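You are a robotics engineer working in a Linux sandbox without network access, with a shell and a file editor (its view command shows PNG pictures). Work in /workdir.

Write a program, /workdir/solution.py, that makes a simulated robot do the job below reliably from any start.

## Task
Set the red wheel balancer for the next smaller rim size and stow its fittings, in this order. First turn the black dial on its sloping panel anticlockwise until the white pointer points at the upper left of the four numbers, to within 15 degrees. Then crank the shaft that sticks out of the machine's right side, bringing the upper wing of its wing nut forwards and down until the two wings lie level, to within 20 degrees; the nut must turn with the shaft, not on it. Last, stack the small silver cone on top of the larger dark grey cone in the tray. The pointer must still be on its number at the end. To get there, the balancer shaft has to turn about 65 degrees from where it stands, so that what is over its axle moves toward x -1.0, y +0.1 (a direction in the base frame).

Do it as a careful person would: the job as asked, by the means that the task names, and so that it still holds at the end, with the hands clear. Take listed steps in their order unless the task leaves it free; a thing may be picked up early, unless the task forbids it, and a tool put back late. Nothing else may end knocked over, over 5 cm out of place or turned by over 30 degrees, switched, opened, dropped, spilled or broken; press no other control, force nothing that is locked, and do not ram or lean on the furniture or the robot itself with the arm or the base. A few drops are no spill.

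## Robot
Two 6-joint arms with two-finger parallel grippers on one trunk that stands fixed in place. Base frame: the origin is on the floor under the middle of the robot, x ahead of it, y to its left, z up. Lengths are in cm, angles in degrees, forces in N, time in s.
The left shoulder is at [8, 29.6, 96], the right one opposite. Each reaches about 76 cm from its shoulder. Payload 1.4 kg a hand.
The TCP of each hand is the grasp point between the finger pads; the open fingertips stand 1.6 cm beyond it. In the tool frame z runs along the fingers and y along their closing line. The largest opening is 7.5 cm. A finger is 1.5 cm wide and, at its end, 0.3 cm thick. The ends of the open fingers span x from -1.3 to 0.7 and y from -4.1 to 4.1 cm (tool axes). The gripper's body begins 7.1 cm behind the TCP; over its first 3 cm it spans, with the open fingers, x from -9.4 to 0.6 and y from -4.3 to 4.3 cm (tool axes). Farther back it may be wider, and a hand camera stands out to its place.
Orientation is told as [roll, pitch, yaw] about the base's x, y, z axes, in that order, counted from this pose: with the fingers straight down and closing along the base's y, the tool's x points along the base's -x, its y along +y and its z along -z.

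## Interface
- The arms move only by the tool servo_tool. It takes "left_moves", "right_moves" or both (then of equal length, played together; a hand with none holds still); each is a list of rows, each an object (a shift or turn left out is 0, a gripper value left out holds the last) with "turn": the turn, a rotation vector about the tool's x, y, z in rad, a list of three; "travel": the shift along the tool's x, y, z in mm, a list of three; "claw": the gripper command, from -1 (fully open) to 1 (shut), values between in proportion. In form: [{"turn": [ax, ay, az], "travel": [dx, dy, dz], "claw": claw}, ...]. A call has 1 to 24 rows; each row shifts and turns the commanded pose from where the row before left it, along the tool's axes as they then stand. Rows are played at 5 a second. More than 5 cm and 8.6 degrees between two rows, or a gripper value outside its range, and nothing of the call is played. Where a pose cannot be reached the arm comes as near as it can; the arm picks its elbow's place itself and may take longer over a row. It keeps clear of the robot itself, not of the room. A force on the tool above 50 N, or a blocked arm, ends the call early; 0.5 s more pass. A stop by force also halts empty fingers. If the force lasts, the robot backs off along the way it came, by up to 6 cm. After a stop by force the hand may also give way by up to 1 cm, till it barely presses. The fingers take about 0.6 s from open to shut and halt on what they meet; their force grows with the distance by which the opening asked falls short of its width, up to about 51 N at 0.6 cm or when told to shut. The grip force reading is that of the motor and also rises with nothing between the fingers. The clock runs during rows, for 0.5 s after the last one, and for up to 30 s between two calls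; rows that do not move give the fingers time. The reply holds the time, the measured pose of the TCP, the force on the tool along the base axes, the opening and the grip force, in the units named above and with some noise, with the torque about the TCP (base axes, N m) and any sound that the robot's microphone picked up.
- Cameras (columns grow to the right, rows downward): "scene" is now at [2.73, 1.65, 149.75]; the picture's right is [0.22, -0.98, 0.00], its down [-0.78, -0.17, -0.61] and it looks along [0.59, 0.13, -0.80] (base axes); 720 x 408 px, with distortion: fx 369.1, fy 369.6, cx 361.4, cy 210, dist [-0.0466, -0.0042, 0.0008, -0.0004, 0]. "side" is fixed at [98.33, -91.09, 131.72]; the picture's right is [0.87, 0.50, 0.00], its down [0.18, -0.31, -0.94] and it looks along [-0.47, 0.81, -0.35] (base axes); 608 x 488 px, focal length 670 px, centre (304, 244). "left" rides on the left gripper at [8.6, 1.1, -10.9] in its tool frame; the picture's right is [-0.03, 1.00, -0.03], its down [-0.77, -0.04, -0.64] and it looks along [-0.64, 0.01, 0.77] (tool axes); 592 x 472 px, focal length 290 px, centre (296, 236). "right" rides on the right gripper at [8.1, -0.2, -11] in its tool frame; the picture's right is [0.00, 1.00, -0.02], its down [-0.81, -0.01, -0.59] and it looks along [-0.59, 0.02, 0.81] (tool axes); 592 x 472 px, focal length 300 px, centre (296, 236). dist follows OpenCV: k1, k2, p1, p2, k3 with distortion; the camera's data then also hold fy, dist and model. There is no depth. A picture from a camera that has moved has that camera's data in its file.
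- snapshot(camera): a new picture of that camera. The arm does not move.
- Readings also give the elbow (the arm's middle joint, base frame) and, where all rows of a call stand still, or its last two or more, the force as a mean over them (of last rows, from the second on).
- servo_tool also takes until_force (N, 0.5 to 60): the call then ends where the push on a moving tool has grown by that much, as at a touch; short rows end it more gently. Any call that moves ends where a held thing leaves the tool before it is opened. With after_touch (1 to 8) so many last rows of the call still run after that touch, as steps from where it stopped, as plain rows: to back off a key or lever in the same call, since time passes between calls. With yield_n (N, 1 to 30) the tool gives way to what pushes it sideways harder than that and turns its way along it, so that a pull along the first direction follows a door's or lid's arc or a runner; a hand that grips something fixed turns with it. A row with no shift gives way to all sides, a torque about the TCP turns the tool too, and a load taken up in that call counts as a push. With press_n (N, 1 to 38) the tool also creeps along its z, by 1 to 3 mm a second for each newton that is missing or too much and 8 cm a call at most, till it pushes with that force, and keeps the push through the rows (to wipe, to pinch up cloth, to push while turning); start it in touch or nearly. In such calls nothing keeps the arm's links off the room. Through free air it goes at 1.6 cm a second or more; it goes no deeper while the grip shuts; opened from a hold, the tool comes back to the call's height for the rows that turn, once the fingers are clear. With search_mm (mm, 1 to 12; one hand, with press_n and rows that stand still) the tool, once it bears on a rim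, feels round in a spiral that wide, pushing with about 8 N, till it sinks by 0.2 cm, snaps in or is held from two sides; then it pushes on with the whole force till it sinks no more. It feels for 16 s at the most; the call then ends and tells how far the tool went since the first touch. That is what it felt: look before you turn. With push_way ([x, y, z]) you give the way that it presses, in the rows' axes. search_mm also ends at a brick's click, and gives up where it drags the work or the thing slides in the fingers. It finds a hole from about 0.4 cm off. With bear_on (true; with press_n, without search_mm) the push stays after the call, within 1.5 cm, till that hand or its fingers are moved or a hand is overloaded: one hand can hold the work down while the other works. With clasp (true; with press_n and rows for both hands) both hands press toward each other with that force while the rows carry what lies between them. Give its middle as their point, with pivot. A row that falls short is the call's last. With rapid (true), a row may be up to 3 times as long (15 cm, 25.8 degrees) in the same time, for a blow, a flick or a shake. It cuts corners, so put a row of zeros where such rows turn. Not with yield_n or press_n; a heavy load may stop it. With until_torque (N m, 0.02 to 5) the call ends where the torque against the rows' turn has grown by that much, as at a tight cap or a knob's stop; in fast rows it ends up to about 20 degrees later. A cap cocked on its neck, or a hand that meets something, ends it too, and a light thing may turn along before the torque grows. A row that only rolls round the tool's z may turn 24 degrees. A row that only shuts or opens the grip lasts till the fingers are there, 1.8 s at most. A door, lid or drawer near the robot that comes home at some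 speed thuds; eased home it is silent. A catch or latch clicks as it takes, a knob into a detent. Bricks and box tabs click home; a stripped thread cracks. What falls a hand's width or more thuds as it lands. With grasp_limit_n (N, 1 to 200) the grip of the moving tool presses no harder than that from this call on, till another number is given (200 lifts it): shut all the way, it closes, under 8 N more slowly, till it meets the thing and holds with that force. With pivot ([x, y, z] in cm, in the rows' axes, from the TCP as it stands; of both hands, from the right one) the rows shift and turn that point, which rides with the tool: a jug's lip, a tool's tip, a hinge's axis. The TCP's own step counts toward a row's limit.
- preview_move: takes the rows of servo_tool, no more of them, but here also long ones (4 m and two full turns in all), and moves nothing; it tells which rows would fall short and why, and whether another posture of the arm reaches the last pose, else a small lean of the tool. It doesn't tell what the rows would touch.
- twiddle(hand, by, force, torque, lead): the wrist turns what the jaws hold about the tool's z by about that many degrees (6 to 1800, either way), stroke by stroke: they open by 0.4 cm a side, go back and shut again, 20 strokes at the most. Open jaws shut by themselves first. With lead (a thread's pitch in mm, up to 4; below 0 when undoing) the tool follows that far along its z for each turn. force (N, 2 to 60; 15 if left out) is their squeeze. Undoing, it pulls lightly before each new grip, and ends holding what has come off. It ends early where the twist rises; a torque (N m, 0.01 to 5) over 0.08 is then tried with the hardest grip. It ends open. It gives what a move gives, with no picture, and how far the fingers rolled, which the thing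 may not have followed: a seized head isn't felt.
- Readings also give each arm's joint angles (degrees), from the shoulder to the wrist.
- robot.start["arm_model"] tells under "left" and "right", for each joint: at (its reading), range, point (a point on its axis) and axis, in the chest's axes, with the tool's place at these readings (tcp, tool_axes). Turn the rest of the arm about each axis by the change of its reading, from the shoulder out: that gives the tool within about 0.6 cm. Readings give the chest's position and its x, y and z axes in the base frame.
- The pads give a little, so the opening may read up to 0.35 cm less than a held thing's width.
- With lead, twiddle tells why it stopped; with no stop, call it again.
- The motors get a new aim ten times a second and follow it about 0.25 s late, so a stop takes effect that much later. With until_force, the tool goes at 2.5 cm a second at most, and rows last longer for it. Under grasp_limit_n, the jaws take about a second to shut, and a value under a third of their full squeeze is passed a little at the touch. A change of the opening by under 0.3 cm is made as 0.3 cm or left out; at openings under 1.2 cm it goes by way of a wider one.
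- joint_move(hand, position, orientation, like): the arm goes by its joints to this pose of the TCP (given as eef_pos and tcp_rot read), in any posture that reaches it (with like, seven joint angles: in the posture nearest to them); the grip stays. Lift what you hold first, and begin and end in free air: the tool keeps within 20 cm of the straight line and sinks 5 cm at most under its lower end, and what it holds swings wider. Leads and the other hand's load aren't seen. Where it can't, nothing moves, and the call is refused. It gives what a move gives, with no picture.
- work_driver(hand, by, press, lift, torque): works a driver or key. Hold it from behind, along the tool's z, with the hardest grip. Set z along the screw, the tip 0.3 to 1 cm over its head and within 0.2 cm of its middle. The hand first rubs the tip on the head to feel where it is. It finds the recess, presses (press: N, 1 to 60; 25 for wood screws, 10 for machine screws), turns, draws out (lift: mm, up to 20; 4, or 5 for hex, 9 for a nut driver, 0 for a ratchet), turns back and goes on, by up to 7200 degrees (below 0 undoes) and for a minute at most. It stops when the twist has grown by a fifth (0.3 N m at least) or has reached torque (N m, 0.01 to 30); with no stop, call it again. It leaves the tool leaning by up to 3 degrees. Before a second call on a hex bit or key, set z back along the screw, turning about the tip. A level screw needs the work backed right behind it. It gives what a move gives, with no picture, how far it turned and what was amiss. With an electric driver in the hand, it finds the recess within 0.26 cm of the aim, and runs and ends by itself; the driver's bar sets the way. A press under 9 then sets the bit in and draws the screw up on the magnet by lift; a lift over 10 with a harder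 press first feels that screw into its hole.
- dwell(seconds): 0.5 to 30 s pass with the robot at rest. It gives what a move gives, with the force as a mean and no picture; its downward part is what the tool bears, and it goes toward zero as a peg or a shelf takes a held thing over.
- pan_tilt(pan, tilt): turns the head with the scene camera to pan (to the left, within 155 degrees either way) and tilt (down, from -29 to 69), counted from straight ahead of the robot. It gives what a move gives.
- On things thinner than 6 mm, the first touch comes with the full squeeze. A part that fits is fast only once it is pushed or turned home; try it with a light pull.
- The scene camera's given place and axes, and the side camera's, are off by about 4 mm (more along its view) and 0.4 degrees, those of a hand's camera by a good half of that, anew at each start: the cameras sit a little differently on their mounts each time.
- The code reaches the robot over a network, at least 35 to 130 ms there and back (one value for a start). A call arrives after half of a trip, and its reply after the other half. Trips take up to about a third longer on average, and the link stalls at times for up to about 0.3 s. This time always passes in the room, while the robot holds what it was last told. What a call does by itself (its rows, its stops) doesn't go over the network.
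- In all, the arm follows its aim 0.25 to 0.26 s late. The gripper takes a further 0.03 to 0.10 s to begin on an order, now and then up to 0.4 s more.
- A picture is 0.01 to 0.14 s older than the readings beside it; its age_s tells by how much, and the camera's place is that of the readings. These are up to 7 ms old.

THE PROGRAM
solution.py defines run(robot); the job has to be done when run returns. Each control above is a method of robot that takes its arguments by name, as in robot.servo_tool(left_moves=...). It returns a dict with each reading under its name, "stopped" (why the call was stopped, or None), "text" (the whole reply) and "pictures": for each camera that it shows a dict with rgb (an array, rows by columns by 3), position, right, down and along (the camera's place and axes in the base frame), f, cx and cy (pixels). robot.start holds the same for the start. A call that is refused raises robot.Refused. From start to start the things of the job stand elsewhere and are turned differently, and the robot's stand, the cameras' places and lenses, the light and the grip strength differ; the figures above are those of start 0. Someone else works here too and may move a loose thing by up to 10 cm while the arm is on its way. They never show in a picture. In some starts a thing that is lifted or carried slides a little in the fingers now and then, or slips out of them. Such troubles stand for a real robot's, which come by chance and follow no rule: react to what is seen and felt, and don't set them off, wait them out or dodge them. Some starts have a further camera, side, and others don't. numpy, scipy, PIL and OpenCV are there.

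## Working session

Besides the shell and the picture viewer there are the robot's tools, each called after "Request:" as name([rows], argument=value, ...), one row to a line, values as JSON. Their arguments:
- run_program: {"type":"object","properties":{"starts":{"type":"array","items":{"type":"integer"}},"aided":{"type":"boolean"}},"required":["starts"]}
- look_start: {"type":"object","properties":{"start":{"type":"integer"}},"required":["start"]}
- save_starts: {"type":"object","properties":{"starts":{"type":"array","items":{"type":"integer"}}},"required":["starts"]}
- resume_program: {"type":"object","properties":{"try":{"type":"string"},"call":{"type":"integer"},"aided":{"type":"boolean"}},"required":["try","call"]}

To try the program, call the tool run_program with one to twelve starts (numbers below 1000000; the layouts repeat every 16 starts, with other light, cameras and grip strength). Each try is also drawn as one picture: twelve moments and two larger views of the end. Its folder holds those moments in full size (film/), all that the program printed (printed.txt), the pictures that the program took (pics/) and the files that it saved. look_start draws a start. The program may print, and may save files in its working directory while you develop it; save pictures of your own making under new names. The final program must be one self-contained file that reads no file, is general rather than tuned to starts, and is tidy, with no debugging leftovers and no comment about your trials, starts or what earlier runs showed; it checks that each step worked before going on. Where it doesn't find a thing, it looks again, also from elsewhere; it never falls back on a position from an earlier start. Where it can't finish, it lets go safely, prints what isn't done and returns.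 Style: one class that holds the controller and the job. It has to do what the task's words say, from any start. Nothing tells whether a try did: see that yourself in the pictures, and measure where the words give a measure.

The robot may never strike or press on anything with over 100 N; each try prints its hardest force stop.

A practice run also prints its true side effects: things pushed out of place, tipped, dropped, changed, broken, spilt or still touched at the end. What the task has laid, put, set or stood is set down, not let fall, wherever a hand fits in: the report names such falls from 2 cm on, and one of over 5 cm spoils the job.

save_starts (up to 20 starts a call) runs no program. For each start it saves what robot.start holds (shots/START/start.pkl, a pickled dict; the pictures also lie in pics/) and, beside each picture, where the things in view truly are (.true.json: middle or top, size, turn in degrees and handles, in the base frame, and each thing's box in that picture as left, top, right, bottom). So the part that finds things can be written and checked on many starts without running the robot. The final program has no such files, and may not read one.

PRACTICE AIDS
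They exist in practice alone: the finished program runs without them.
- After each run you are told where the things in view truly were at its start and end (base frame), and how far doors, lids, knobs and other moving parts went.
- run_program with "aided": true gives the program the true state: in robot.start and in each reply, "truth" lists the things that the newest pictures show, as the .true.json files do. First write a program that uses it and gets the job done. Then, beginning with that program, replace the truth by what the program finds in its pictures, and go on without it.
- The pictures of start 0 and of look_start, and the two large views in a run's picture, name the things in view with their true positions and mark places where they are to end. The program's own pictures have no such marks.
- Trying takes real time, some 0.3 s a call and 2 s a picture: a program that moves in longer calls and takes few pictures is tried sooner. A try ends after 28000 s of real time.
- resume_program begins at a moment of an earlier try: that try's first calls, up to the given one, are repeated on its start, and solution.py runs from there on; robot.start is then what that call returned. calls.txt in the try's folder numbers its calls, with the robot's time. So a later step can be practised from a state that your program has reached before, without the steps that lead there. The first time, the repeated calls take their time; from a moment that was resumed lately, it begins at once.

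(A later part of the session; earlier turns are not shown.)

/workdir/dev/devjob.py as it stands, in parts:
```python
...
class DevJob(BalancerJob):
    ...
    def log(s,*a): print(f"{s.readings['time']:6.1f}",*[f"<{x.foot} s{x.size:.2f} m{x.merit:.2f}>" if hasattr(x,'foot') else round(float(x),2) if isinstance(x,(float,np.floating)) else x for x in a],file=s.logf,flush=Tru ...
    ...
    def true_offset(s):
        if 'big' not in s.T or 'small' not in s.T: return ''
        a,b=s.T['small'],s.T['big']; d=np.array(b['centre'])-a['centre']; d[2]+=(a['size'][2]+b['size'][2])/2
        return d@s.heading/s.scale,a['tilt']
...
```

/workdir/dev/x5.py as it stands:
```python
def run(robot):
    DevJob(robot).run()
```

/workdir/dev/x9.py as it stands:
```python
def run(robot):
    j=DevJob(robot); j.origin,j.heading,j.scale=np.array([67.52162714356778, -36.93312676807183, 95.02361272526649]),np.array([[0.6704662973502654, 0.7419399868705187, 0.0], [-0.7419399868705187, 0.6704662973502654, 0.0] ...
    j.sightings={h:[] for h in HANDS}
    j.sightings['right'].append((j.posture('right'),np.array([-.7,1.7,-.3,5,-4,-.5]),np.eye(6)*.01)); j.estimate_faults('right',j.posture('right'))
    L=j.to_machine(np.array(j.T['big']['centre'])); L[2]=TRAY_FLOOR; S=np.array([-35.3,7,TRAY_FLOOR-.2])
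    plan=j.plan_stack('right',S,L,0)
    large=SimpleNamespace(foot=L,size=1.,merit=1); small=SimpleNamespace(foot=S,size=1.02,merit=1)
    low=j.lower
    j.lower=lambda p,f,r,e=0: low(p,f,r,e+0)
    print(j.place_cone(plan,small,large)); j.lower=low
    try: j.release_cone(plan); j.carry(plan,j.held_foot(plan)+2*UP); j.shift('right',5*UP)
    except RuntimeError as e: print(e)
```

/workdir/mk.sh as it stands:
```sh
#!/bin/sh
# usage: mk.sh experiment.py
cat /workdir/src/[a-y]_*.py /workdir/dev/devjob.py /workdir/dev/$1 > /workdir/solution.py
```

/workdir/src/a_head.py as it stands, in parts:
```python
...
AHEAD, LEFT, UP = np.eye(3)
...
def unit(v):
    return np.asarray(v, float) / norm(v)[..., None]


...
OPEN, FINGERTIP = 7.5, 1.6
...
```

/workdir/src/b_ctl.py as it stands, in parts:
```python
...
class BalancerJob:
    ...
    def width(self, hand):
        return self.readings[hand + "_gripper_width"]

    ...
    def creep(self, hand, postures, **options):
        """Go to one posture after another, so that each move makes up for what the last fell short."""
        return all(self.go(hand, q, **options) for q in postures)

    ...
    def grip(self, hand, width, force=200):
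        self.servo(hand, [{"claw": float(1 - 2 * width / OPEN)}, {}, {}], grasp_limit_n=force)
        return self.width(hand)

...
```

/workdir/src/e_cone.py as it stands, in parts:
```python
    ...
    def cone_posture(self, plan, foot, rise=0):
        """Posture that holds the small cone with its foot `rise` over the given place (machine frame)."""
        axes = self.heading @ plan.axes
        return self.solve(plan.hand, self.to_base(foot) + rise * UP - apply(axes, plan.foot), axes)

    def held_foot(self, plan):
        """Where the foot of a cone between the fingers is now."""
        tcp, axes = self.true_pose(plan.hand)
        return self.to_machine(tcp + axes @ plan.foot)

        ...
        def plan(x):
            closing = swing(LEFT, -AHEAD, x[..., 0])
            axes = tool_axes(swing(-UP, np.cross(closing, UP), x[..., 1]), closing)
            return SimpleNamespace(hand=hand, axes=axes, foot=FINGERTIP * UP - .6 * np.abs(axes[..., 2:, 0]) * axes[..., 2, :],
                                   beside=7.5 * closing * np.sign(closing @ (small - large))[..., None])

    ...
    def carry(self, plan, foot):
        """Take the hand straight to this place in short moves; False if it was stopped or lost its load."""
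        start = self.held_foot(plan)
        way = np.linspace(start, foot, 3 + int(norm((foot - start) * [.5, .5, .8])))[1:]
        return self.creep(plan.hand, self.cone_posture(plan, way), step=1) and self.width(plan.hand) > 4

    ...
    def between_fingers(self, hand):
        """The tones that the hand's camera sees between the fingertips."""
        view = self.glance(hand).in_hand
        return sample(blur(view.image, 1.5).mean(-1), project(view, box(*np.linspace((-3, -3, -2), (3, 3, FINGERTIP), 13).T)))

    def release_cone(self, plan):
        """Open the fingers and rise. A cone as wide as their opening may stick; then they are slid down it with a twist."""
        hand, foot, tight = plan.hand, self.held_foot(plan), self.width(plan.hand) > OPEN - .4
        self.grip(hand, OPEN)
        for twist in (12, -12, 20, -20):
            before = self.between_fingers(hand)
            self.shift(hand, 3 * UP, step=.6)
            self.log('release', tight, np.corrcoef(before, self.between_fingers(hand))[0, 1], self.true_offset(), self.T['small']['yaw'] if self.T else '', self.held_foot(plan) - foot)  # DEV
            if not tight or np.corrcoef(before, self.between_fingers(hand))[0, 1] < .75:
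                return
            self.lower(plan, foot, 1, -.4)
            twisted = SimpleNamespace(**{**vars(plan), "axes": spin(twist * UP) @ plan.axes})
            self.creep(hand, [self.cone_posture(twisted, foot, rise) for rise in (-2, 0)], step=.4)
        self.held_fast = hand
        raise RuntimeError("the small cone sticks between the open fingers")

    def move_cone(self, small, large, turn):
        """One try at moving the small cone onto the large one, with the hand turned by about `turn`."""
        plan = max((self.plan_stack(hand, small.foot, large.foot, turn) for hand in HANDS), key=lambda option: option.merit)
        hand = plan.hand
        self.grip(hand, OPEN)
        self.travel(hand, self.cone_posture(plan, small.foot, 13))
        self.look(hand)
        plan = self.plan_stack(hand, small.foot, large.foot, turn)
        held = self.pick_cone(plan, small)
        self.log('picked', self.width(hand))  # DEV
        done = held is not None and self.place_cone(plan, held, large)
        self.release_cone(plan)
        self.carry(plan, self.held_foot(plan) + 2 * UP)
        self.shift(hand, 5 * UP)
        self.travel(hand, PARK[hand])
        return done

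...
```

```bash
cd /workdir/dev && cat > /tmp/e.py <<'EOF'
s=open('../src/e_cone.py').read()
a=s[s.index('    def release_cone'):s.index('    def move_cone')]
b='''    def release_cone(self, plan):
        """Open the fingers and rise. A cone as wide as their opening may stick; then they are slid down it and up again."""
        hand, foot, tight = plan.hand, self.held_foot(plan), self.width(plan.hand) > OPEN - .4
        self.grip(hand, OPEN)
        for _ in range(4):
            before = self.between_fingers(hand)
            self.carry(plan, foot + 2.7 * UP)
            self.log('release', tight, np.corrcoef(before, self.between_fingers(hand))[0, 1], self.true_offset(), self.held_foot(plan) - foot)  # DEV
            if not tight or np.corrcoef(before, self.between_fingers(hand))[0, 1] < .75:
                return
            self.creep(hand, [self.cone_posture(plan, foot, rise) for rise in (1, 0, -1, -2, 0)], step=.5)
        self.held_fast = hand
        raise RuntimeError("the small cone sticks between the open fingers")

'''
s=s.replace(a,b)
open('../src/e_cone.py','w').write(s)
EOF
python3 /tmp/e.py; cd ..; ./mk.sh x9.py
```

```text
(no output)
```

Request:
resume_program(try="runs/029_start30", call=132, aided=true)

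```text
start 30: the program ran to its end; ended at 209 s after 44 calls; force stops 0; side effects: none; picture: runs/037_start30/film.png
truly, at the start (base frame, cm): rim size dial middle [68.1, -37.3, 95.9], turned to 160.0 degrees (shut 0.0, open 240.0); balancer shaft middle [22.9, -42.1, 72.5], turned to 25.0 degrees (shut 0.0, open 360.0); centring cone middle [49.9, -6.1, 89.8], turned -138.0 degrees; centring cone middle [41.5, -19.6, 90.2], turned 119.0 degrees; wheel weight middle [34.4, -7.4, 88.4], turned 74.0 degrees; wheel weight middle [55.9, 12.7, 88.4], turned -122.0 degrees; wheel weight middle [44.1, 4.7, 88.4], turned -118.0 degrees; wheel weight middle [67.2, 23.4, 88.4], turned -140.0 degrees; crumpled duster middle [57.1, -19.3, 91.0], its own corners [[57.5, -4.0, 88.1], [42.3, -22.6, 88.0], [56.9, -34.0, 88.1], [71.3, -15.3, 88.1]], 51% lying open; balancer wing nut middle [14.9, -49.3, 72.5], turned to 0.0 degrees (shut 0.0, open 180.0); spanner middle [65.4, 11.3, 88.3], turned -136.0 degrees; balancer start button middle [58.9, -43.8, 94.1], slid to -0.0 (shut 0.0, open 0.6); balancer calibrate button middle [62.5, -47.7, 98.9], slid to -0.0 (shut 0.0, open 0.6)
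truly, at the end (base frame, cm): rim size dial middle [68.1, -37.3, 95.9], turned to 160.0 degrees (shut 0.0, open 240.0); balancer shaft middle [22.9, -42.1, 72.5], turned to 25.0 degrees (shut 0.0, open 360.0); centring cone middle [42.4, -20.0, 94.1], turned -122.0 degrees; centring cone middle [41.7, -19.8, 90.1], turned 120.0 degrees; crumpled duster middle [57.2, -19.3, 90.9], its own corners [[57.4, -4.0, 88.1], [42.5, -22.7, 88.0], [56.9, -33.9, 88.1], [71.2, -15.3, 88.1]], 51% lying open; wheel weight middle [34.4, -7.4, 88.4], turned 74.0 degrees; wheel weight middle [44.1, 4.7, 88.4], turned -118.0 degrees; balancer start button middle [58.9, -43.8, 94.1], slid to -0.0 (shut 0.0, open 0.6); balancer calibrate button middle [62.5, -47.7, 98.9], slid to -0.0 (shut 0.0, open 0.6); wheel weight middle [55.9, 12.7, 88.4], turned -122.0 degrees; weights bag middle [75.6, -4.3, 89.4]; spanner middle [65.4, 11.3, 88.3], turned -136.0 degrees
truly, parts that move: rim size dial turns from 0 (shut) to 240 (open) degrees: 160 at the start, 160 to 160 on the way, 160 at the end; balancer shaft turns from 0 (shut) to 360 (open) degrees: 25 at the start, 25 to 25 on the way, 25 at the end; balancer wing nut turns from 0 (shut) to 180 (open) degrees: 0 at the start, 0 to 0 on the way, 0 at the end; balancer start button slides from 0 (shut) to 6 (open) mm: -0 at the start, -0 to -0 on the way, -0 at the end; balancer calibrate button slides from 0 (shut) to 6 (open) mm: -0 at the start, -0 to -0 on the way, -0 at the end
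True
```

```bash
cd /workdir && cat runs/037_start30/log.txt | cut -c1-220
```

```text
 177.8 offset [ 6.  -3.9 -1.2] [-0.8 -0.8 -0.7] [-0.4  0.3 -0.8] 0.53 0.62 true (array([ 5.8, -4.1, -0.9]), 8)
 184.8   lower 0.7 -1.3 [-0.   0.1  0.9]
 185.9   lower 0.2 -1.8 [0.  0.1 0.5]
 187.1   lower -0.3 -1.4 [ 0.1  0.  -0.2]
 187.1 offset [-0.2 -0.1 -0.5] [-0.6 -0.7 -0.8] [ 0.  -0.  -0.8] 0.47 0.38 true (array([-0.2, -0.1, -0.5]), 8)
 192.6 release True 0.87 (array([-0.3,  0.1, -3.4]), 8) [ 0.1 -0.1  2.9]
 204.7 release True 0.48 (array([-0.2, -0.1, -3.1]), 11) [0.  0.  2.7]
```

```bash
cd /workdir/dev && cat > /tmp/e.py <<'EOF'
s=open('../src/e_cone.py').read()
a=s[s.index('    def release_cone'):s.index('    def move_cone')]
b='''    def release_cone(self, plan):
        """Open the fingers and rise. A cone as wide as their opening may stick; then they are slid off it, down and aside."""
        hand, aside = plan.hand, -unit(plan.axes[:, 0] * [1, 1, 0])
        foot, held, tight = self.held_foot(plan), self.between_fingers(hand), self.width(hand) > OPEN - .4
        self.grip(hand, OPEN)
        for _ in range(3):
            self.carry(plan, foot + 2.5 * UP)
            self.log('release', tight, np.corrcoef(held, self.between_fingers(hand))[0, 1], self.true_offset(), self.held_foot(plan) - foot)  # DEV
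            if not tight or np.corrcoef(held, self.between_fingers(hand))[0, 1] < .55:
                return
            self.creep(hand, [self.cone_posture(plan, foot + off * aside, rise)
                              for rise, off in ((1, 0), (0, 0), (-1, 0), (-1.7, .3), (-2.4, .8), (-1, .8))], step=.5)
            foot = foot + .8 * aside
        self.held_fast = hand
        raise RuntimeError("the small cone sticks between the open fingers")

'''
s=s.replace(a,b)
open('../src/e_cone.py','w').write(s)
EOF
python3 /tmp/e.py; cd ..; ./mk.sh x9.py
```

```text
(no output)
```

Request:
resume_program(try="runs/029_start30", call=132, aided=true)

```text
start 30: the program ran to its end; ended at 223 s after 55 calls; force stops 0; side effects: none; picture: runs/038_start30/film.png
truly, at the start (base frame, cm): rim size dial middle [68.1, -37.3, 95.9], turned to 160.0 degrees (shut 0.0, open 240.0); balancer shaft middle [22.9, -42.1, 72.5], turned to 25.0 degrees (shut 0.0, open 360.0); centring cone middle [49.9, -6.1, 89.8], turned -138.0 degrees; centring cone middle [41.5, -19.6, 90.2], turned 119.0 degrees; wheel weight middle [34.4, -7.4, 88.4], turned 74.0 degrees; wheel weight middle [55.9, 12.7, 88.4], turned -122.0 degrees; wheel weight middle [44.1, 4.7, 88.4], turned -118.0 degrees; wheel weight middle [67.2, 23.4, 88.4], turned -140.0 degrees; crumpled duster middle [57.1, -19.3, 91.0], its own corners [[57.5, -4.0, 88.1], [42.3, -22.6, 88.0], [56.9, -34.0, 88.1], [71.3, -15.3, 88.1]], 51% lying open; balancer wing nut middle [14.9, -49.3, 72.5], turned to 0.0 degrees (shut 0.0, open 180.0); spanner middle [65.4, 11.3, 88.3], turned -136.0 degrees; balancer start button middle [58.9, -43.8, 94.1], slid to -0.0 (shut 0.0, open 0.6); balancer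 calibrate button middle [62.5, -47.7, 98.9], slid to -0.0 (shut 0.0, open 0.6)
truly, at the end (base frame, cm): rim size dial middle [68.1, -37.3, 95.9], turned to 160.0 degrees (shut 0.0, open 240.0); balancer shaft middle [22.9, -42.1, 72.5], turned to 25.0 degrees (shut 0.0, open 360.0); centring cone middle [43.4, -19.8, 94.1], turned -118.0 degrees; centring cone middle [41.9, -19.8, 90.1], turned 119.0 degrees; crumpled duster middle [57.2, -19.3, 90.9], its own corners [[57.4, -4.0, 88.1], [42.8, -22.6, 88.0], [56.9, -33.9, 88.1], [71.2, -15.3, 88.1]], 50% lying open; wheel weight middle [34.4, -7.4, 88.4], turned 74.0 degrees; wheel weight middle [44.1, 4.7, 88.4], turned -118.0 degrees; balancer start button middle [58.9, -43.8, 94.1], slid to -0.0 (shut 0.0, open 0.6); balancer calibrate button middle [62.5, -47.7, 98.9], slid to -0.0 (shut 0.0, open 0.6); wheel weight middle [55.9, 12.7, 88.4], turned -122.0 degrees; weights bag middle [75.6, -4.3, 89.4]; spanner middle [65.4, 11.3, 88.3], turned -136.0 degrees
truly, parts that move: rim size dial turns from 0 (shut) to 240 (open) degrees: 160 at the start, 160 to 160 on the way, 160 at the end; balancer shaft turns from 0 (shut) to 360 (open) degrees: 25 at the start, 25 to 25 on the way, 25 at the end; balancer wing nut turns from 0 (shut) to 180 (open) degrees: 0 at the start, 0 to 0 on the way, 0 at the end; balancer start button slides from 0 (shut) to 6 (open) mm: -0 at the start, -0 to -0 on the way, -0 at the end; balancer calibrate button slides from 0 (shut) to 6 (open) mm: -0 at the start, -0 to -0 on the way, -0 at the end
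True
```

```bash
cd /workdir && cat runs/038_start30/log.txt | cut -c1-220
```

```text
 177.6 offset [ 5.8 -4.1 -1.2] [-0.7 -0.7 -0.8] [-0.4  0.3 -0.7] 0.52 0.64 true (array([ 5.8, -4.2, -1. ]), 8)
 184.9   lower 0.7 -2.6 [-0.1  0.   1. ]
 186.0   lower 0.2 -1.4 [-0.   0.1  0.6]
 187.2   lower -0.3 -1.5 [ 0.   0.1 -0.2]
 187.2 offset [ 0.3  0.4 -0.8] [-0.7 -0.7 -0.7] [ 0.3  0.4 -1. ] 0.5 0.37 true (array([ 0. , -0.1, -0.5]), 8)
 191.7 release True 0.91 (array([-0.1, -0.1, -2.8]), 8) [0.  0.  2.3]
 205.5 release True 0.9 (array([-0.2,  0.3, -2.6]), 5) [-0.2 -0.7  2.1]
 219.1 release True -0.22 (array([-1. , -1.1, -0. ]), 1) [0.5 0.7 4.1]
```

```bash
cd /workdir && ./mk.sh x5.py && python3 -c "import ast;ast.parse(open('solution.py').read())"
```

```text
(no output)
```

Request:
run_program(starts=[62,50,37,51,52,56,61,63,54], aided=true)

```text
start 62: the program ran to its end; ended at 242 s after 169 calls; force stops 0; side effects: none; picture: runs/039_start62/film.png
truly, at the start (base frame, cm): rim size dial middle [68.1, -37.3, 95.9], turned to 160.0 degrees (shut 0.0, open 240.0); balancer shaft middle [22.9, -42.1, 72.5], turned to 25.0 degrees (shut 0.0, open 360.0); centring cone middle [49.9, -6.1, 89.8], turned -138.0 degrees; centring cone middle [41.5, -19.6, 90.2], turned 119.0 degrees; wheel weight middle [34.4, -7.4, 88.4], turned 74.0 degrees; wheel weight middle [55.9, 12.7, 88.4], turned -122.0 degrees; wheel weight middle [44.1, 4.7, 88.4], turned -118.0 degrees; wheel weight middle [67.2, 23.4, 88.4], turned -140.0 degrees; crumpled duster middle [57.1, -19.3, 91.0], its own corners [[57.5, -4.0, 88.1], [42.3, -22.6, 88.0], [56.9, -34.0, 88.1], [71.3, -15.3, 88.1]], 51% lying open; balancer wing nut middle [14.9, -49.3, 72.5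], turned to 0.0 degrees (shut 0.0, open 180.0); spanner middle [65.4, 11.3, 88.3], turned -136.0 degrees; balancer start button middle [58.9, -43.8, 94.1], slid to -0.0 (shut 0.0, open 0.6); balancer calibrate button middle [62.5, -47.7, 98.9], slid to -0.0 (shut 0.0, open 0.6)
truly, at the end (base frame, cm): rim size dial middle [68.1, -37.3, 95.9], turned to 78.2 degrees (shut 0.0, open 240.0); balancer shaft middle [22.9, -42.1, 72.5], turned to 91.4 degrees (shut 0.0, open 360.0); centring cone middle [42.1, -19.5, 94.1], turned -138.0 degrees; centring cone middle [41.5, -19.6, 90.1], turned 119.0 degrees; balancer wing nut middle [14.9, -49.3, 72.5], turned to 0.1 degrees (shut 0.0, open 180.0)
truly, parts that move: rim size dial turns from 0 (shut) to 240 (open) degrees: 160 at the start, 77.7 to 160 on the way, 78.2 at the end; balancer shaft turns from 0 (shut) to 360 (open) degrees: 25 at the start, 25 to 91.4 on the way, 91.4 at the end; balancer wing nut turns from 0 (shut) to 180 (open) degrees: 0 at the start, 0 to 0.1 on the way, 0.1 at the end; balancer start button slides from 0 (shut) to 6 (open) mm: -0 at the start, -0 to -0 on the way, -0 at the end; balancer calibrate button slides from 0 (shut) to 6 (open) mm: -0 at the start, -0 to -0 on the way, -0 at the end

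start 50: the program ran to its end; ended at 236 s after 174 calls; force stops 0; side effects: none; picture: runs/039_start50/film.png
truly, at the start (base frame, cm): rim size dial middle [80.8, 31.4, 97.8], turned to 160.0 degrees (shut 0.0, open 240.0); balancer shaft middle [55.1, -6.0, 74.4], turned to 25.0 degrees (shut 0.0, open 360.0); centring cone middle [45.4, 37.9, 91.6], turned -88.0 degrees; centring cone middle [47.9, 26.1, 91.9], turned 13.0 degrees; wheel weight middle [34.9, 40.4, 90.3], turned -72.0 degrees; wheel weight middle [35.6, 54.3, 90.2], turned -83.0 degrees; balancer wing nut middle [55.4, -16.8, 74.4], turned to 0.0 degrees (shut 0.0, open 180.0); spanner middle [42.3, 60.8, 90.2], turned -86.0 degrees; wheel weight middle [35.6, 25.7, 90.3], turned -54.0 degrees; wheel weight middle [33.5, 69.4, 90.3], turned -93.0 degrees; crumpled duster middle [60.1, 34.9, 93.1], its own corners [[48.5, 44.9, 90.0], [52.8, 21.8, 90.0], [70.7, 25.0, 89.9], [66.2, 47.9, 89.9]], 49% lying open; weights bag middle [60.6, 58.6, 91.2]
truly, at the end (base frame, cm): rim size dial middle [80.8, 31.4, 97.8], turned to 77.8 degrees (shut 0.0, open 240.0); balancer shaft middle [55.1, -6.0, 74.4], turned to 91.9 degrees (shut 0.0, open 360.0); centring cone middle [48.0, 26.2, 95.8], turned -89.0 degrees; centring cone middle [47.9, 26.1, 91.9], turned 13.0 degrees; wheel weight middle [35.6, 54.3, 90.2], turned -83.0 degrees; wheel weight middle [34.9, 40.4, 90.3], turned -72.0 degrees; wheel weight middle [33.5, 69.4, 90.3], turned -93.0 degrees; spanner middle [42.3, 60.8, 90.2], turned -86.0 degrees; wheel weight middle [35.6, 25.7, 90.3], turned -54.0 degrees
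truly, parts that move: rim size dial turns from 0 (shut) to 240 (open) degrees: 160 at the start, 77.8 to 160 on the way, 77.8 at the end; balancer shaft turns from 0 (shut) to 360 (open) degrees: 25 at the start, 25 to 91.9 on the way, 91.9 at the end; balancer wing nut turns from 0 (shut) to 180 (open) degrees: 0 at the start, 0 to 0.1 on the way, 0.1 at the end; balancer calibrate button slides from 0 (shut) to 6 (open) mm: -0 at the start, -0 to -0 on the way, -0 at the end; balancer start button slides from 0 (shut) to 6 (open) mm: -0 at the start, -0 to -0 on the way, -0 at the end

start 37: the program ran to its end; ended at 99 s after 59 calls; force stops 0; side effects: none; picture: runs/039_start37/film.png
truly, at the start (base frame, cm): rim size dial middle [79.6, 4.9, 93.4], turned to 160.0 degrees (shut 0.0, open 240.0); balancer shaft middle [51.9, -29.5, 70.7], turned to 25.0 degrees (shut 0.0, open 360.0); centring cone middle [45.6, 13.7, 87.5], turned -93.0 degrees; centring cone middle [48.9, 2.6, 87.8], turned -28.0 degrees; spanner middle [44.5, 36.3, 86.1], turned -99.0 degrees; weights bag middle [62.0, 32.7, 87.0]; wheel weight middle [35.9, 32.1, 86.2], turned -88.0 degrees; wheel weight middle [35.5, 17.4, 86.1], turned -70.0 degrees; wheel weight middle [35.9, 45.8, 86.1], turned 85.0 degrees; crumpled duster middle [59.9, 9.9, 88.7], its own corners [[49.0, 20.2, 85.9], [52.5, -2.8, 85.9], [70.6, 0.7, 87.3], [66.8, 22.5, 85.8]], 51% lying open; balancer wing nut middle [51.4, -40.0, 70.7], turned to 0.0 degrees (shut 0.0, open 180.0); wheel weight middle [34.8, 2.2, 86.1], turned 123.0 degrees
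truly, at the end (base frame, cm): rim size dial middle [79.6, 4.9, 93.4], turned to 57.2 degrees (shut 0.0, open 240.0); balancer shaft middle [51.9, -29.5, 70.7], turned to 25.0 degrees (shut 0.0, open 360.0); centring cone middle [45.6, 13.7, 87.5], turned -93.0 degrees; centring cone middle [48.9, 2.6, 87.8], turned -28.0 degrees; wheel weight middle [35.9, 45.8, 86.1], turned 85.0 degrees; spanner middle [44.5, 36.3, 86.1], turned -99.0 degrees; wheel weight middle [35.9, 32.1, 86.2], turned -88.0 degrees; weights bag middle [62.0, 32.7, 87.0]
truly, parts that move: rim size dial turns from 0 (shut) to 240 (open) degrees: 160 at the start, 30 to 160 on the way, 57.2 at the end; balancer shaft turns from 0 (shut) to 360 (open) degrees: 25 at the start, 25 to 25 on the way, 25 at the end; balancer wing nut turns from 0 (shut) to 180 (open) degrees: 0 at the start, 0 to 0 on the way, 0 at the end; balancer calibrate button slides from 0 (shut) to 6 (open) mm: -0 at the start, -0 to -0 on the way, -0 at the end; balancer start button slides from 0 (shut) to 6 (open) mm: -0 at the start, -0 to -0 on the way, -0 at the end
Stopped, since the left arm was stopped on its way. Not done: setting the dial, cranking the shaft, stacking the cones, checking the pointer.
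The hands are not parked, since the left arm was stopped on its way.

start 51: the program ran to its end; ended at 192 s after 136 calls; force stops 0; side effects: none; picture: runs/039_start51/film.png
truly, at the start (base frame, cm): rim size dial middle [75.0, -11.6, 95.2], turned to 160.0 degrees (shut 0.0, open 240.0); balancer shaft middle [31.7, -22.1, 72.3], turned to 25.0 degrees (shut 0.0, open 360.0); centring cone middle [53.3, 16.3, 89.2], turned -130.0 degrees; centring cone middle [45.3, 5.3, 89.4], turned 126.0 degrees; wheel weight middle [45.9, 24.8, 87.8], turned -105.0 degrees; wheel weight middle [38.0, 13.5, 87.9], turned -106.0 degrees; balancer wing nut middle [24.9, -30.2, 72.3], turned to 0.0 degrees (shut 0.0, open 180.0); wheel weight middle [56.7, 36.0, 87.8], turned -124.0 degrees; balancer start button middle [66.9, -19.1, 93.4], slid to -0.0 (shut 0.0, open 0.6); balancer calibrate button middle [70.9, -22.5, 98.1], slid to -0.0 (shut 0.0, open 0.6); spanner middle [65.8, 35.5, 87.8], turned -130.0 degrees; wheel weight middle [65.6, 46.5, 88.0], turned -134.0 degrees; crumpled duster middle [62.2, 4.7, 90.5], its own corners [[59.7, 19.8, 87.5], [48.6, -0.1, 87.6], [65.4, -9.0, 89.0], [75.4, 10.6, 87.5]], 53% lying open
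truly, at the end (base frame, cm): rim size dial middle [75.0, -11.6, 95.2], turned to 81.1 degrees (shut 0.0, open 240.0); balancer shaft middle [31.7, -22.1, 72.3], turned to 38.8 degrees (shut 0.0, open 360.0); centring cone middle [53.3, 16.3, 89.2], turned -130.0 degrees; centring cone middle [45.3, 5.3, 89.4], turned 126.0 degrees; balancer wing nut middle [24.9, -30.2, 72.3], turned to 0.2 degrees (shut 0.0, open 180.0)
truly, parts that move: rim size dial turns from 0 (shut) to 240 (open) degrees: 160 at the start, 79.7 to 160.1 on the way, 81.1 at the end; balancer shaft turns from 0 (shut) to 360 (open) degrees: 25 at the start, 25 to 39.2 on the way, 38.8 at the end; balancer wing nut turns from 0 (shut) to 180 (open) degrees: 0 at the start, 0 to 0.2 on the way, 0.2 at the end; balancer start button slides from 0 (shut) to 6 (open) mm: -0 at the start, -0 to -0 on the way, -0 at the end; balancer calibrate button slides from 0 (shut) to 6 (open) mm: -0 at the start, -0 to -0 on the way, -0 at the end
Stopped, since the wings stay 51 degrees from level and are not forced. Not done: cranking the shaft, stacking the cones, checking the pointer.

start 52: the program ran to its end; ended at 192 s after 137 calls; force stops 0; side effects: balancer nut is still touched; picture: runs/039_start52/film.png
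truly, at the start (base frame, cm): rim size dial middle [76.0, -15.6, 95.1], turned to 160.0 degrees (shut 0.0, open 240.0); balancer shaft middle [32.0, -24.9, 72.0], turned to 25.0 degrees (shut 0.0, open 360.0); centring cone middle [55.0, 13.2, 89.0], turned -132.0 degrees; centring cone middle [46.2, 1.7, 89.3], turned -10.0 degrees; wheel weight middle [48.8, 23.0, 87.7], turned -108.0 degrees; wheel weight middle [59.3, 33.1, 87.7], turned -121.0 degrees; wheel weight middle [38.3, 9.7, 87.9], turned -103.0 degrees; balancer wing nut middle [24.9, -32.8, 72.0], turned to 0.0 degrees (shut 0.0, open 180.0); spanner middle [68.2, 32.1, 87.6], turned -132.0 degrees; balancer start button middle [67.6, -22.9, 93.3], slid to -0.0 (shut 0.0, open 0.6); wheel weight middle [68.2, 43.9, 87.9], turned -137.0 degrees; balancer calibrate button middle [71.6, -26.4, 98.1], slid to -0.0 (shut 0.0, open 0.6); crumpled duster middle [63.7, 1.0, 90.6], its own corners [[61.9, 16.0, 87.4], [49.9, -2.7, 87.4], [67.1, -13.4, 88.7], [77.0, 6.5, 87.4]], 50% lying open; weights bag middle [80.0, 17.6, 88.7]
truly, at the end (base frame, cm): rim size dial middle [76.0, -15.6, 95.1], turned to 76.5 degrees (shut 0.0, open 240.0); balancer shaft middle [32.0, -24.9, 72.0], turned to 39.2 degrees (shut 0.0, open 360.0); centring cone middle [55.0, 13.2, 89.0], turned -132.0 degrees; centring cone middle [46.2, 1.7, 89.3], turned -10.0 degrees; balancer wing nut middle [24.9, -32.8, 72.0], turned to -0.0 degrees (shut 0.0, open 180.0)
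truly, parts that move: rim size dial turns from 0 (shut) to 240 (open) degrees: 160 at the start, 76.5 to 160 on the way, 76.5 at the end; balancer shaft turns from 0 (shut) to 360 (open) degrees: 25 at the start, 25 to 39.5 on the way, 39.2 at the end; balancer wing nut turns from 0 (shut) to 180 (open) degrees: 0 at the start, 0 to 0 on the way, -0 at the end; balancer start button slides from 0 (shut) to 6 (open) mm: -0 at the start, -0 to -0 on the way, -0 at the end; balancer calibrate button slides from 0 (shut) to 6 (open) mm: -0 at the start, -0 to -0 on the way, -0 at the end
Stopped, since the wings stay 50 degrees from level and are not forced. Not done: cranking the shaft, stacking the cones, checking the pointer.

start 56: the program ran to its end; ended at 185 s after 134 calls; force stops 0; side effects: balancer nut is still touched; picture: runs/039_start56/film.png
truly, at the start (base frame, cm): rim size dial middle [76.8, -13.1, 96.6], turned to 160.0 degrees (shut 0.0, open 240.0); balancer shaft middle [32.5, -20.7, 73.4], turned to 25.0 degrees (shut 0.0, open 360.0); centring cone middle [56.9, 16.6, 90.5], turned -134.0 degrees; centring cone middle [49.2, 8.1, 90.8], turned -44.0 degrees; wheel weight middle [51.7, 25.3, 89.1], turned -111.0 degrees; wheel weight middle [41.5, 15.6, 89.2], turned 73.0 degrees; balancer wing nut middle [25.0, -28.4, 73.4], turned to 0.0 degrees (shut 0.0, open 180.0); wheel weight middle [61.7, 36.7, 89.1], turned -121.0 degrees; balancer start button middle [68.2, -20.1, 94.8], slid to -0.0 (shut 0.0, open 0.6); spanner middle [72.2, 34.5, 89.1], turned -140.0 degrees; balancer calibrate button middle [72.0, -23.8, 99.6], slid to -0.0 (shut 0.0, open 0.6); wheel weight middle [70.8, 46.7, 89.1], turned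 -135.0 degrees; crumpled duster middle [64.9, 4.0, 92.0], its own corners [[64.3, 19.1, 88.9], [50.6, 0.4, 88.9], [66.2, -10.1, 89.9], [78.4, 8.7, 88.8]], 49% lying open; weights bag middle [82.1, 20.2, 90.0]
truly, at the end (base frame, cm): rim size dial middle [76.8, -13.1, 96.6], turned to 81.5 degrees (shut 0.0, open 240.0); balancer shaft middle [32.5, -20.7, 73.4], turned to 40.6 degrees (shut 0.0, open 360.0); centring cone middle [56.9, 16.6, 90.5], turned -134.0 degrees; centring cone middle [49.2, 8.1, 90.8], turned -44.0 degrees; balancer wing nut middle [25.0, -28.4, 73.4], turned to 0.1 degrees (shut 0.0, open 180.0)
truly, parts that move: rim size dial turns from 0 (shut) to 240 (open) degrees: 160 at the start, 81 to 160 on the way, 81.5 at the end; balancer shaft turns from 0 (shut) to 360 (open) degrees: 25 at the start, 25 to 40.8 on the way, 40.6 at the end; balancer wing nut turns from 0 (shut) to 180 (open) degrees: 0 at the start, 0 to 0.2 on the way, 0.1 at the end; balancer start button slides from 0 (shut) to 6 (open) mm: -0 at the start, -0 to -0 on the way, -0 at the end; balancer calibrate button slides from 0 (shut) to 6 (open) mm: -0 at the start, -0 to -0 on the way, -0 at the end
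Stopped, since the wings stay 49 degrees from level and are not forced. Not done: cranking the shaft, stacking the cones, checking the pointer.

start 61: the program ran to its end; ended at 215 s after 145 calls; force stops 0; side effects: none; picture: runs/039_start61/film.png
truly, at the start (base frame, cm): rim size dial middle [80.8, 24.9, 87.2], turned to 160.0 degrees (shut 0.0, open 240.0); balancer shaft middle [59.7, -9.7, 66.3], turned to 25.0 degrees (shut 0.0, open 360.0); centring cone middle [48.9, 29.0, 81.7], turned -85.0 degrees; centring cone middle [52.0, 14.4, 82.0], turned -7.0 degrees; wheel weight middle [39.9, 30.5, 80.5], turned -65.0 degrees; wheel weight middle [41.1, 17.5, 80.5], turned -60.0 degrees; wheel weight middle [36.6, 43.5, 80.5], turned -75.0 degrees; spanner middle [44.5, 49.5, 80.4], turned -85.0 degrees; crumpled duster middle [62.2, 27.2, 83.0], its own corners [[51.4, 35.2, 80.3], [56.0, 15.9, 80.2], [72.6, 20.0, 81.3], [66.9, 39.2, 80.2]], 49% lying open; wheel weight middle [36.6, 57.3, 80.5], turned -88.0 degrees; weights bag middle [61.6, 48.2, 81.3]
truly, at the end (base frame, cm): rim size dial middle [80.8, 24.9, 87.2], turned to 79.7 degrees (shut 0.0, open 240.0); balancer shaft middle [59.7, -9.7, 66.3], turned to 81.8 degrees (shut 0.0, open 360.0); centring cone middle [51.9, 14.5, 85.4], turned -85.0 degrees; centring cone middle [52.0, 14.4, 82.0], turned -7.0 degrees; wheel weight middle [36.6, 43.5, 80.5], turned -75.0 degrees; wheel weight middle [36.6, 57.3, 80.5], turned -88.0 degrees; spanner middle [44.5, 49.5, 80.4], turned -85.0 degrees; wheel weight middle [39.9, 30.5, 80.5], turned -65.0 degrees
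truly, parts that move: rim size dial turns from 0 (shut) to 240 (open) degrees: 160 at the start, 79.7 to 160.2 on the way, 79.7 at the end; balancer shaft turns from 0 (shut) to 360 (open) degrees: 25 at the start, 25 to 81.8 on the way, 81.8 at the end; balancer calibrate button slides from 0 (shut) to 6 (open) mm: -0 at the start, -0 to -0 on the way, -0 at the end; balancer start button slides from 0 (shut) to 6 (open) mm: -0 at the start, -0 to -0 on the way, -0 at the end; balancer wing nut turns from 0 (shut) to 180 (open) degrees: -0 at the start, -0 to 2.6 on the way, 2.6 at the end

start 63: the program ran to its end; ended at 216 s after 143 calls; force stops 0; side effects: none; picture: runs/039_start63/film.png
truly, at the start (base frame, cm): rim size dial middle [73.8, 12.0, 86.1], turned to 160.0 degrees (shut 0.0, open 240.0); balancer shaft middle [46.8, -18.6, 65.1], turned to 25.0 degrees (shut 0.0, open 360.0); centring cone middle [42.9, 21.6, 80.5], turned -95.0 degrees; centring cone middle [42.4, 11.5, 80.8], turned -80.0 degrees; wheel weight middle [34.7, 24.5, 79.3], turned 102.0 degrees; wheel weight middle [32.7, 12.3, 79.3], turned -62.0 degrees; wheel weight middle [34.8, 36.7, 79.3], turned -86.0 degrees; crumpled duster middle [55.8, 17.5, 81.7], its own corners [[46.0, 27.4, 79.1], [48.0, 6.4, 79.1], [66.0, 8.9, 80.3], [62.7, 28.7, 79.0]], 51% lying open; spanner middle [42.1, 42.6, 79.3], turned -95.0 degrees; wheel weight middle [34.6, 52.2, 79.6], turned -99.0 degrees; weights bag middle [58.8, 38.4, 80.1]; balancer wing nut middle [45.9, -28.2, 65.1], turned to -0.0 degrees (shut 0.0, open 180.0)
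truly, at the end (base frame, cm): rim size dial middle [73.8, 12.0, 86.1], turned to 78.4 degrees (shut 0.0, open 240.0); balancer shaft middle [46.8, -18.6, 65.1], turned to 89.8 degrees (shut 0.0, open 360.0); centring cone middle [42.4, 11.5, 84.2], turned -95.0 degrees; centring cone middle [42.4, 11.5, 80.8], turned -80.0 degrees; wheel weight middle [34.6, 52.2, 79.6], turned -99.0 degrees; wheel weight middle [34.8, 36.7, 79.3], turned -86.0 degrees; spanner middle [42.1, 42.6, 79.3], turned -95.0 degrees; wheel weight middle [34.7, 24.5, 79.3], turned 102.0 degrees
truly, parts that move: rim size dial turns from 0 (shut) to 240 (open) degrees: 160 at the start, 78.4 to 160 on the way, 78.4 at the end; balancer shaft turns from 0 (shut) to 360 (open) degrees: 25 at the start, 25 to 89.8 on the way, 89.8 at the end; balancer wing nut turns from 0 (shut) to 180 (open) degrees: -0 at the start, -0 to 0.1 on the way, 0.1 at the end; balancer calibrate button slides from 0 (shut) to 6 (open) mm: -0 at the start, -0 to -0 on the way, -0 at the end; balancer start button slides from 0 (shut) to 6 (open) mm: -0 at the start, -0 to -0 on the way, -0 at the end

start 54: the program ran to its end; ended at 262 s after 196 calls; force stops 0; side effects: yellow duster was pushed out of place; picture: runs/039_start54/film.png
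truly, at the start (base frame, cm): rim size dial middle [81.3, 14.8, 95.6], turned to 160.0 degrees (shut 0.0, open 240.0); balancer shaft middle [51.7, -18.6, 72.6], turned to 25.0 degrees (shut 0.0, open 360.0); centring cone middle [47.5, 25.5, 89.5], turned -96.0 degrees; centring cone middle [48.3, 13.6, 89.7], turned -93.0 degrees; wheel weight middle [37.5, 29.5, 88.2], turned -73.0 degrees; wheel weight middle [40.0, 43.0, 88.2], turned -90.0 degrees; balancer wing nut middle [50.6, -29.1, 72.6], turned to 0.0 degrees (shut 0.0, open 180.0); spanner middle [47.6, 48.6, 88.2], turned 82.0 degrees; wheel weight middle [35.3, 15.2, 88.2], turned -70.0 degrees; wheel weight middle [39.7, 60.1, 88.2], turned -96.0 degrees; weights bag middle [65.0, 44.1, 89.1]; crumpled duster middle [61.7, 21.0, 91.1], its own corners [[51.2, 31.7, 87.9], [53.1, 9.7, 87.9], [71.6, 11.8, 89.2], [69.0, 32.8, 87.9]], 48% lying open
truly, at the end (base frame, cm): rim size dial middle [81.3, 14.8, 95.6], turned to 81.2 degrees (shut 0.0, open 240.0); balancer shaft middle [51.7, -18.6, 72.6], turned to 94.0 degrees (shut 0.0, open 360.0); centring cone middle [48.7, 13.5, 93.4], turned -93.0 degrees; centring cone middle [48.3, 13.6, 89.7], turned -93.0 degrees; wheel weight middle [39.7, 60.1, 88.2], turned -96.0 degrees; wheel weight middle [40.0, 43.0, 88.2], turned -90.0 degrees; wheel weight middle [37.5, 29.5, 88.2], turned -73.0 degrees; spanner middle [47.6, 48.6, 88.2], turned 82.0 degrees
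truly, parts that move: rim size dial turns from 0 (shut) to 240 (open) degrees: 160 at the start, 81.2 to 160 on the way, 81.2 at the end; balancer shaft turns from 0 (shut) to 360 (open) degrees: 25 at the start, 25 to 94 on the way, 94 at the end; balancer wing nut turns from 0 (shut) to 180 (open) degrees: 0 at the start, 0 to 0.1 on the way, 0.1 at the end; balancer calibrate button slides from 0 (shut) to 6 (open) mm: -0 at the start, -0 to -0 on the way, -0 at the end; balancer start button slides from 0 (shut) to 6 (open) mm: -0 at the start, -0 to -0 on the way, -0 at the end
```

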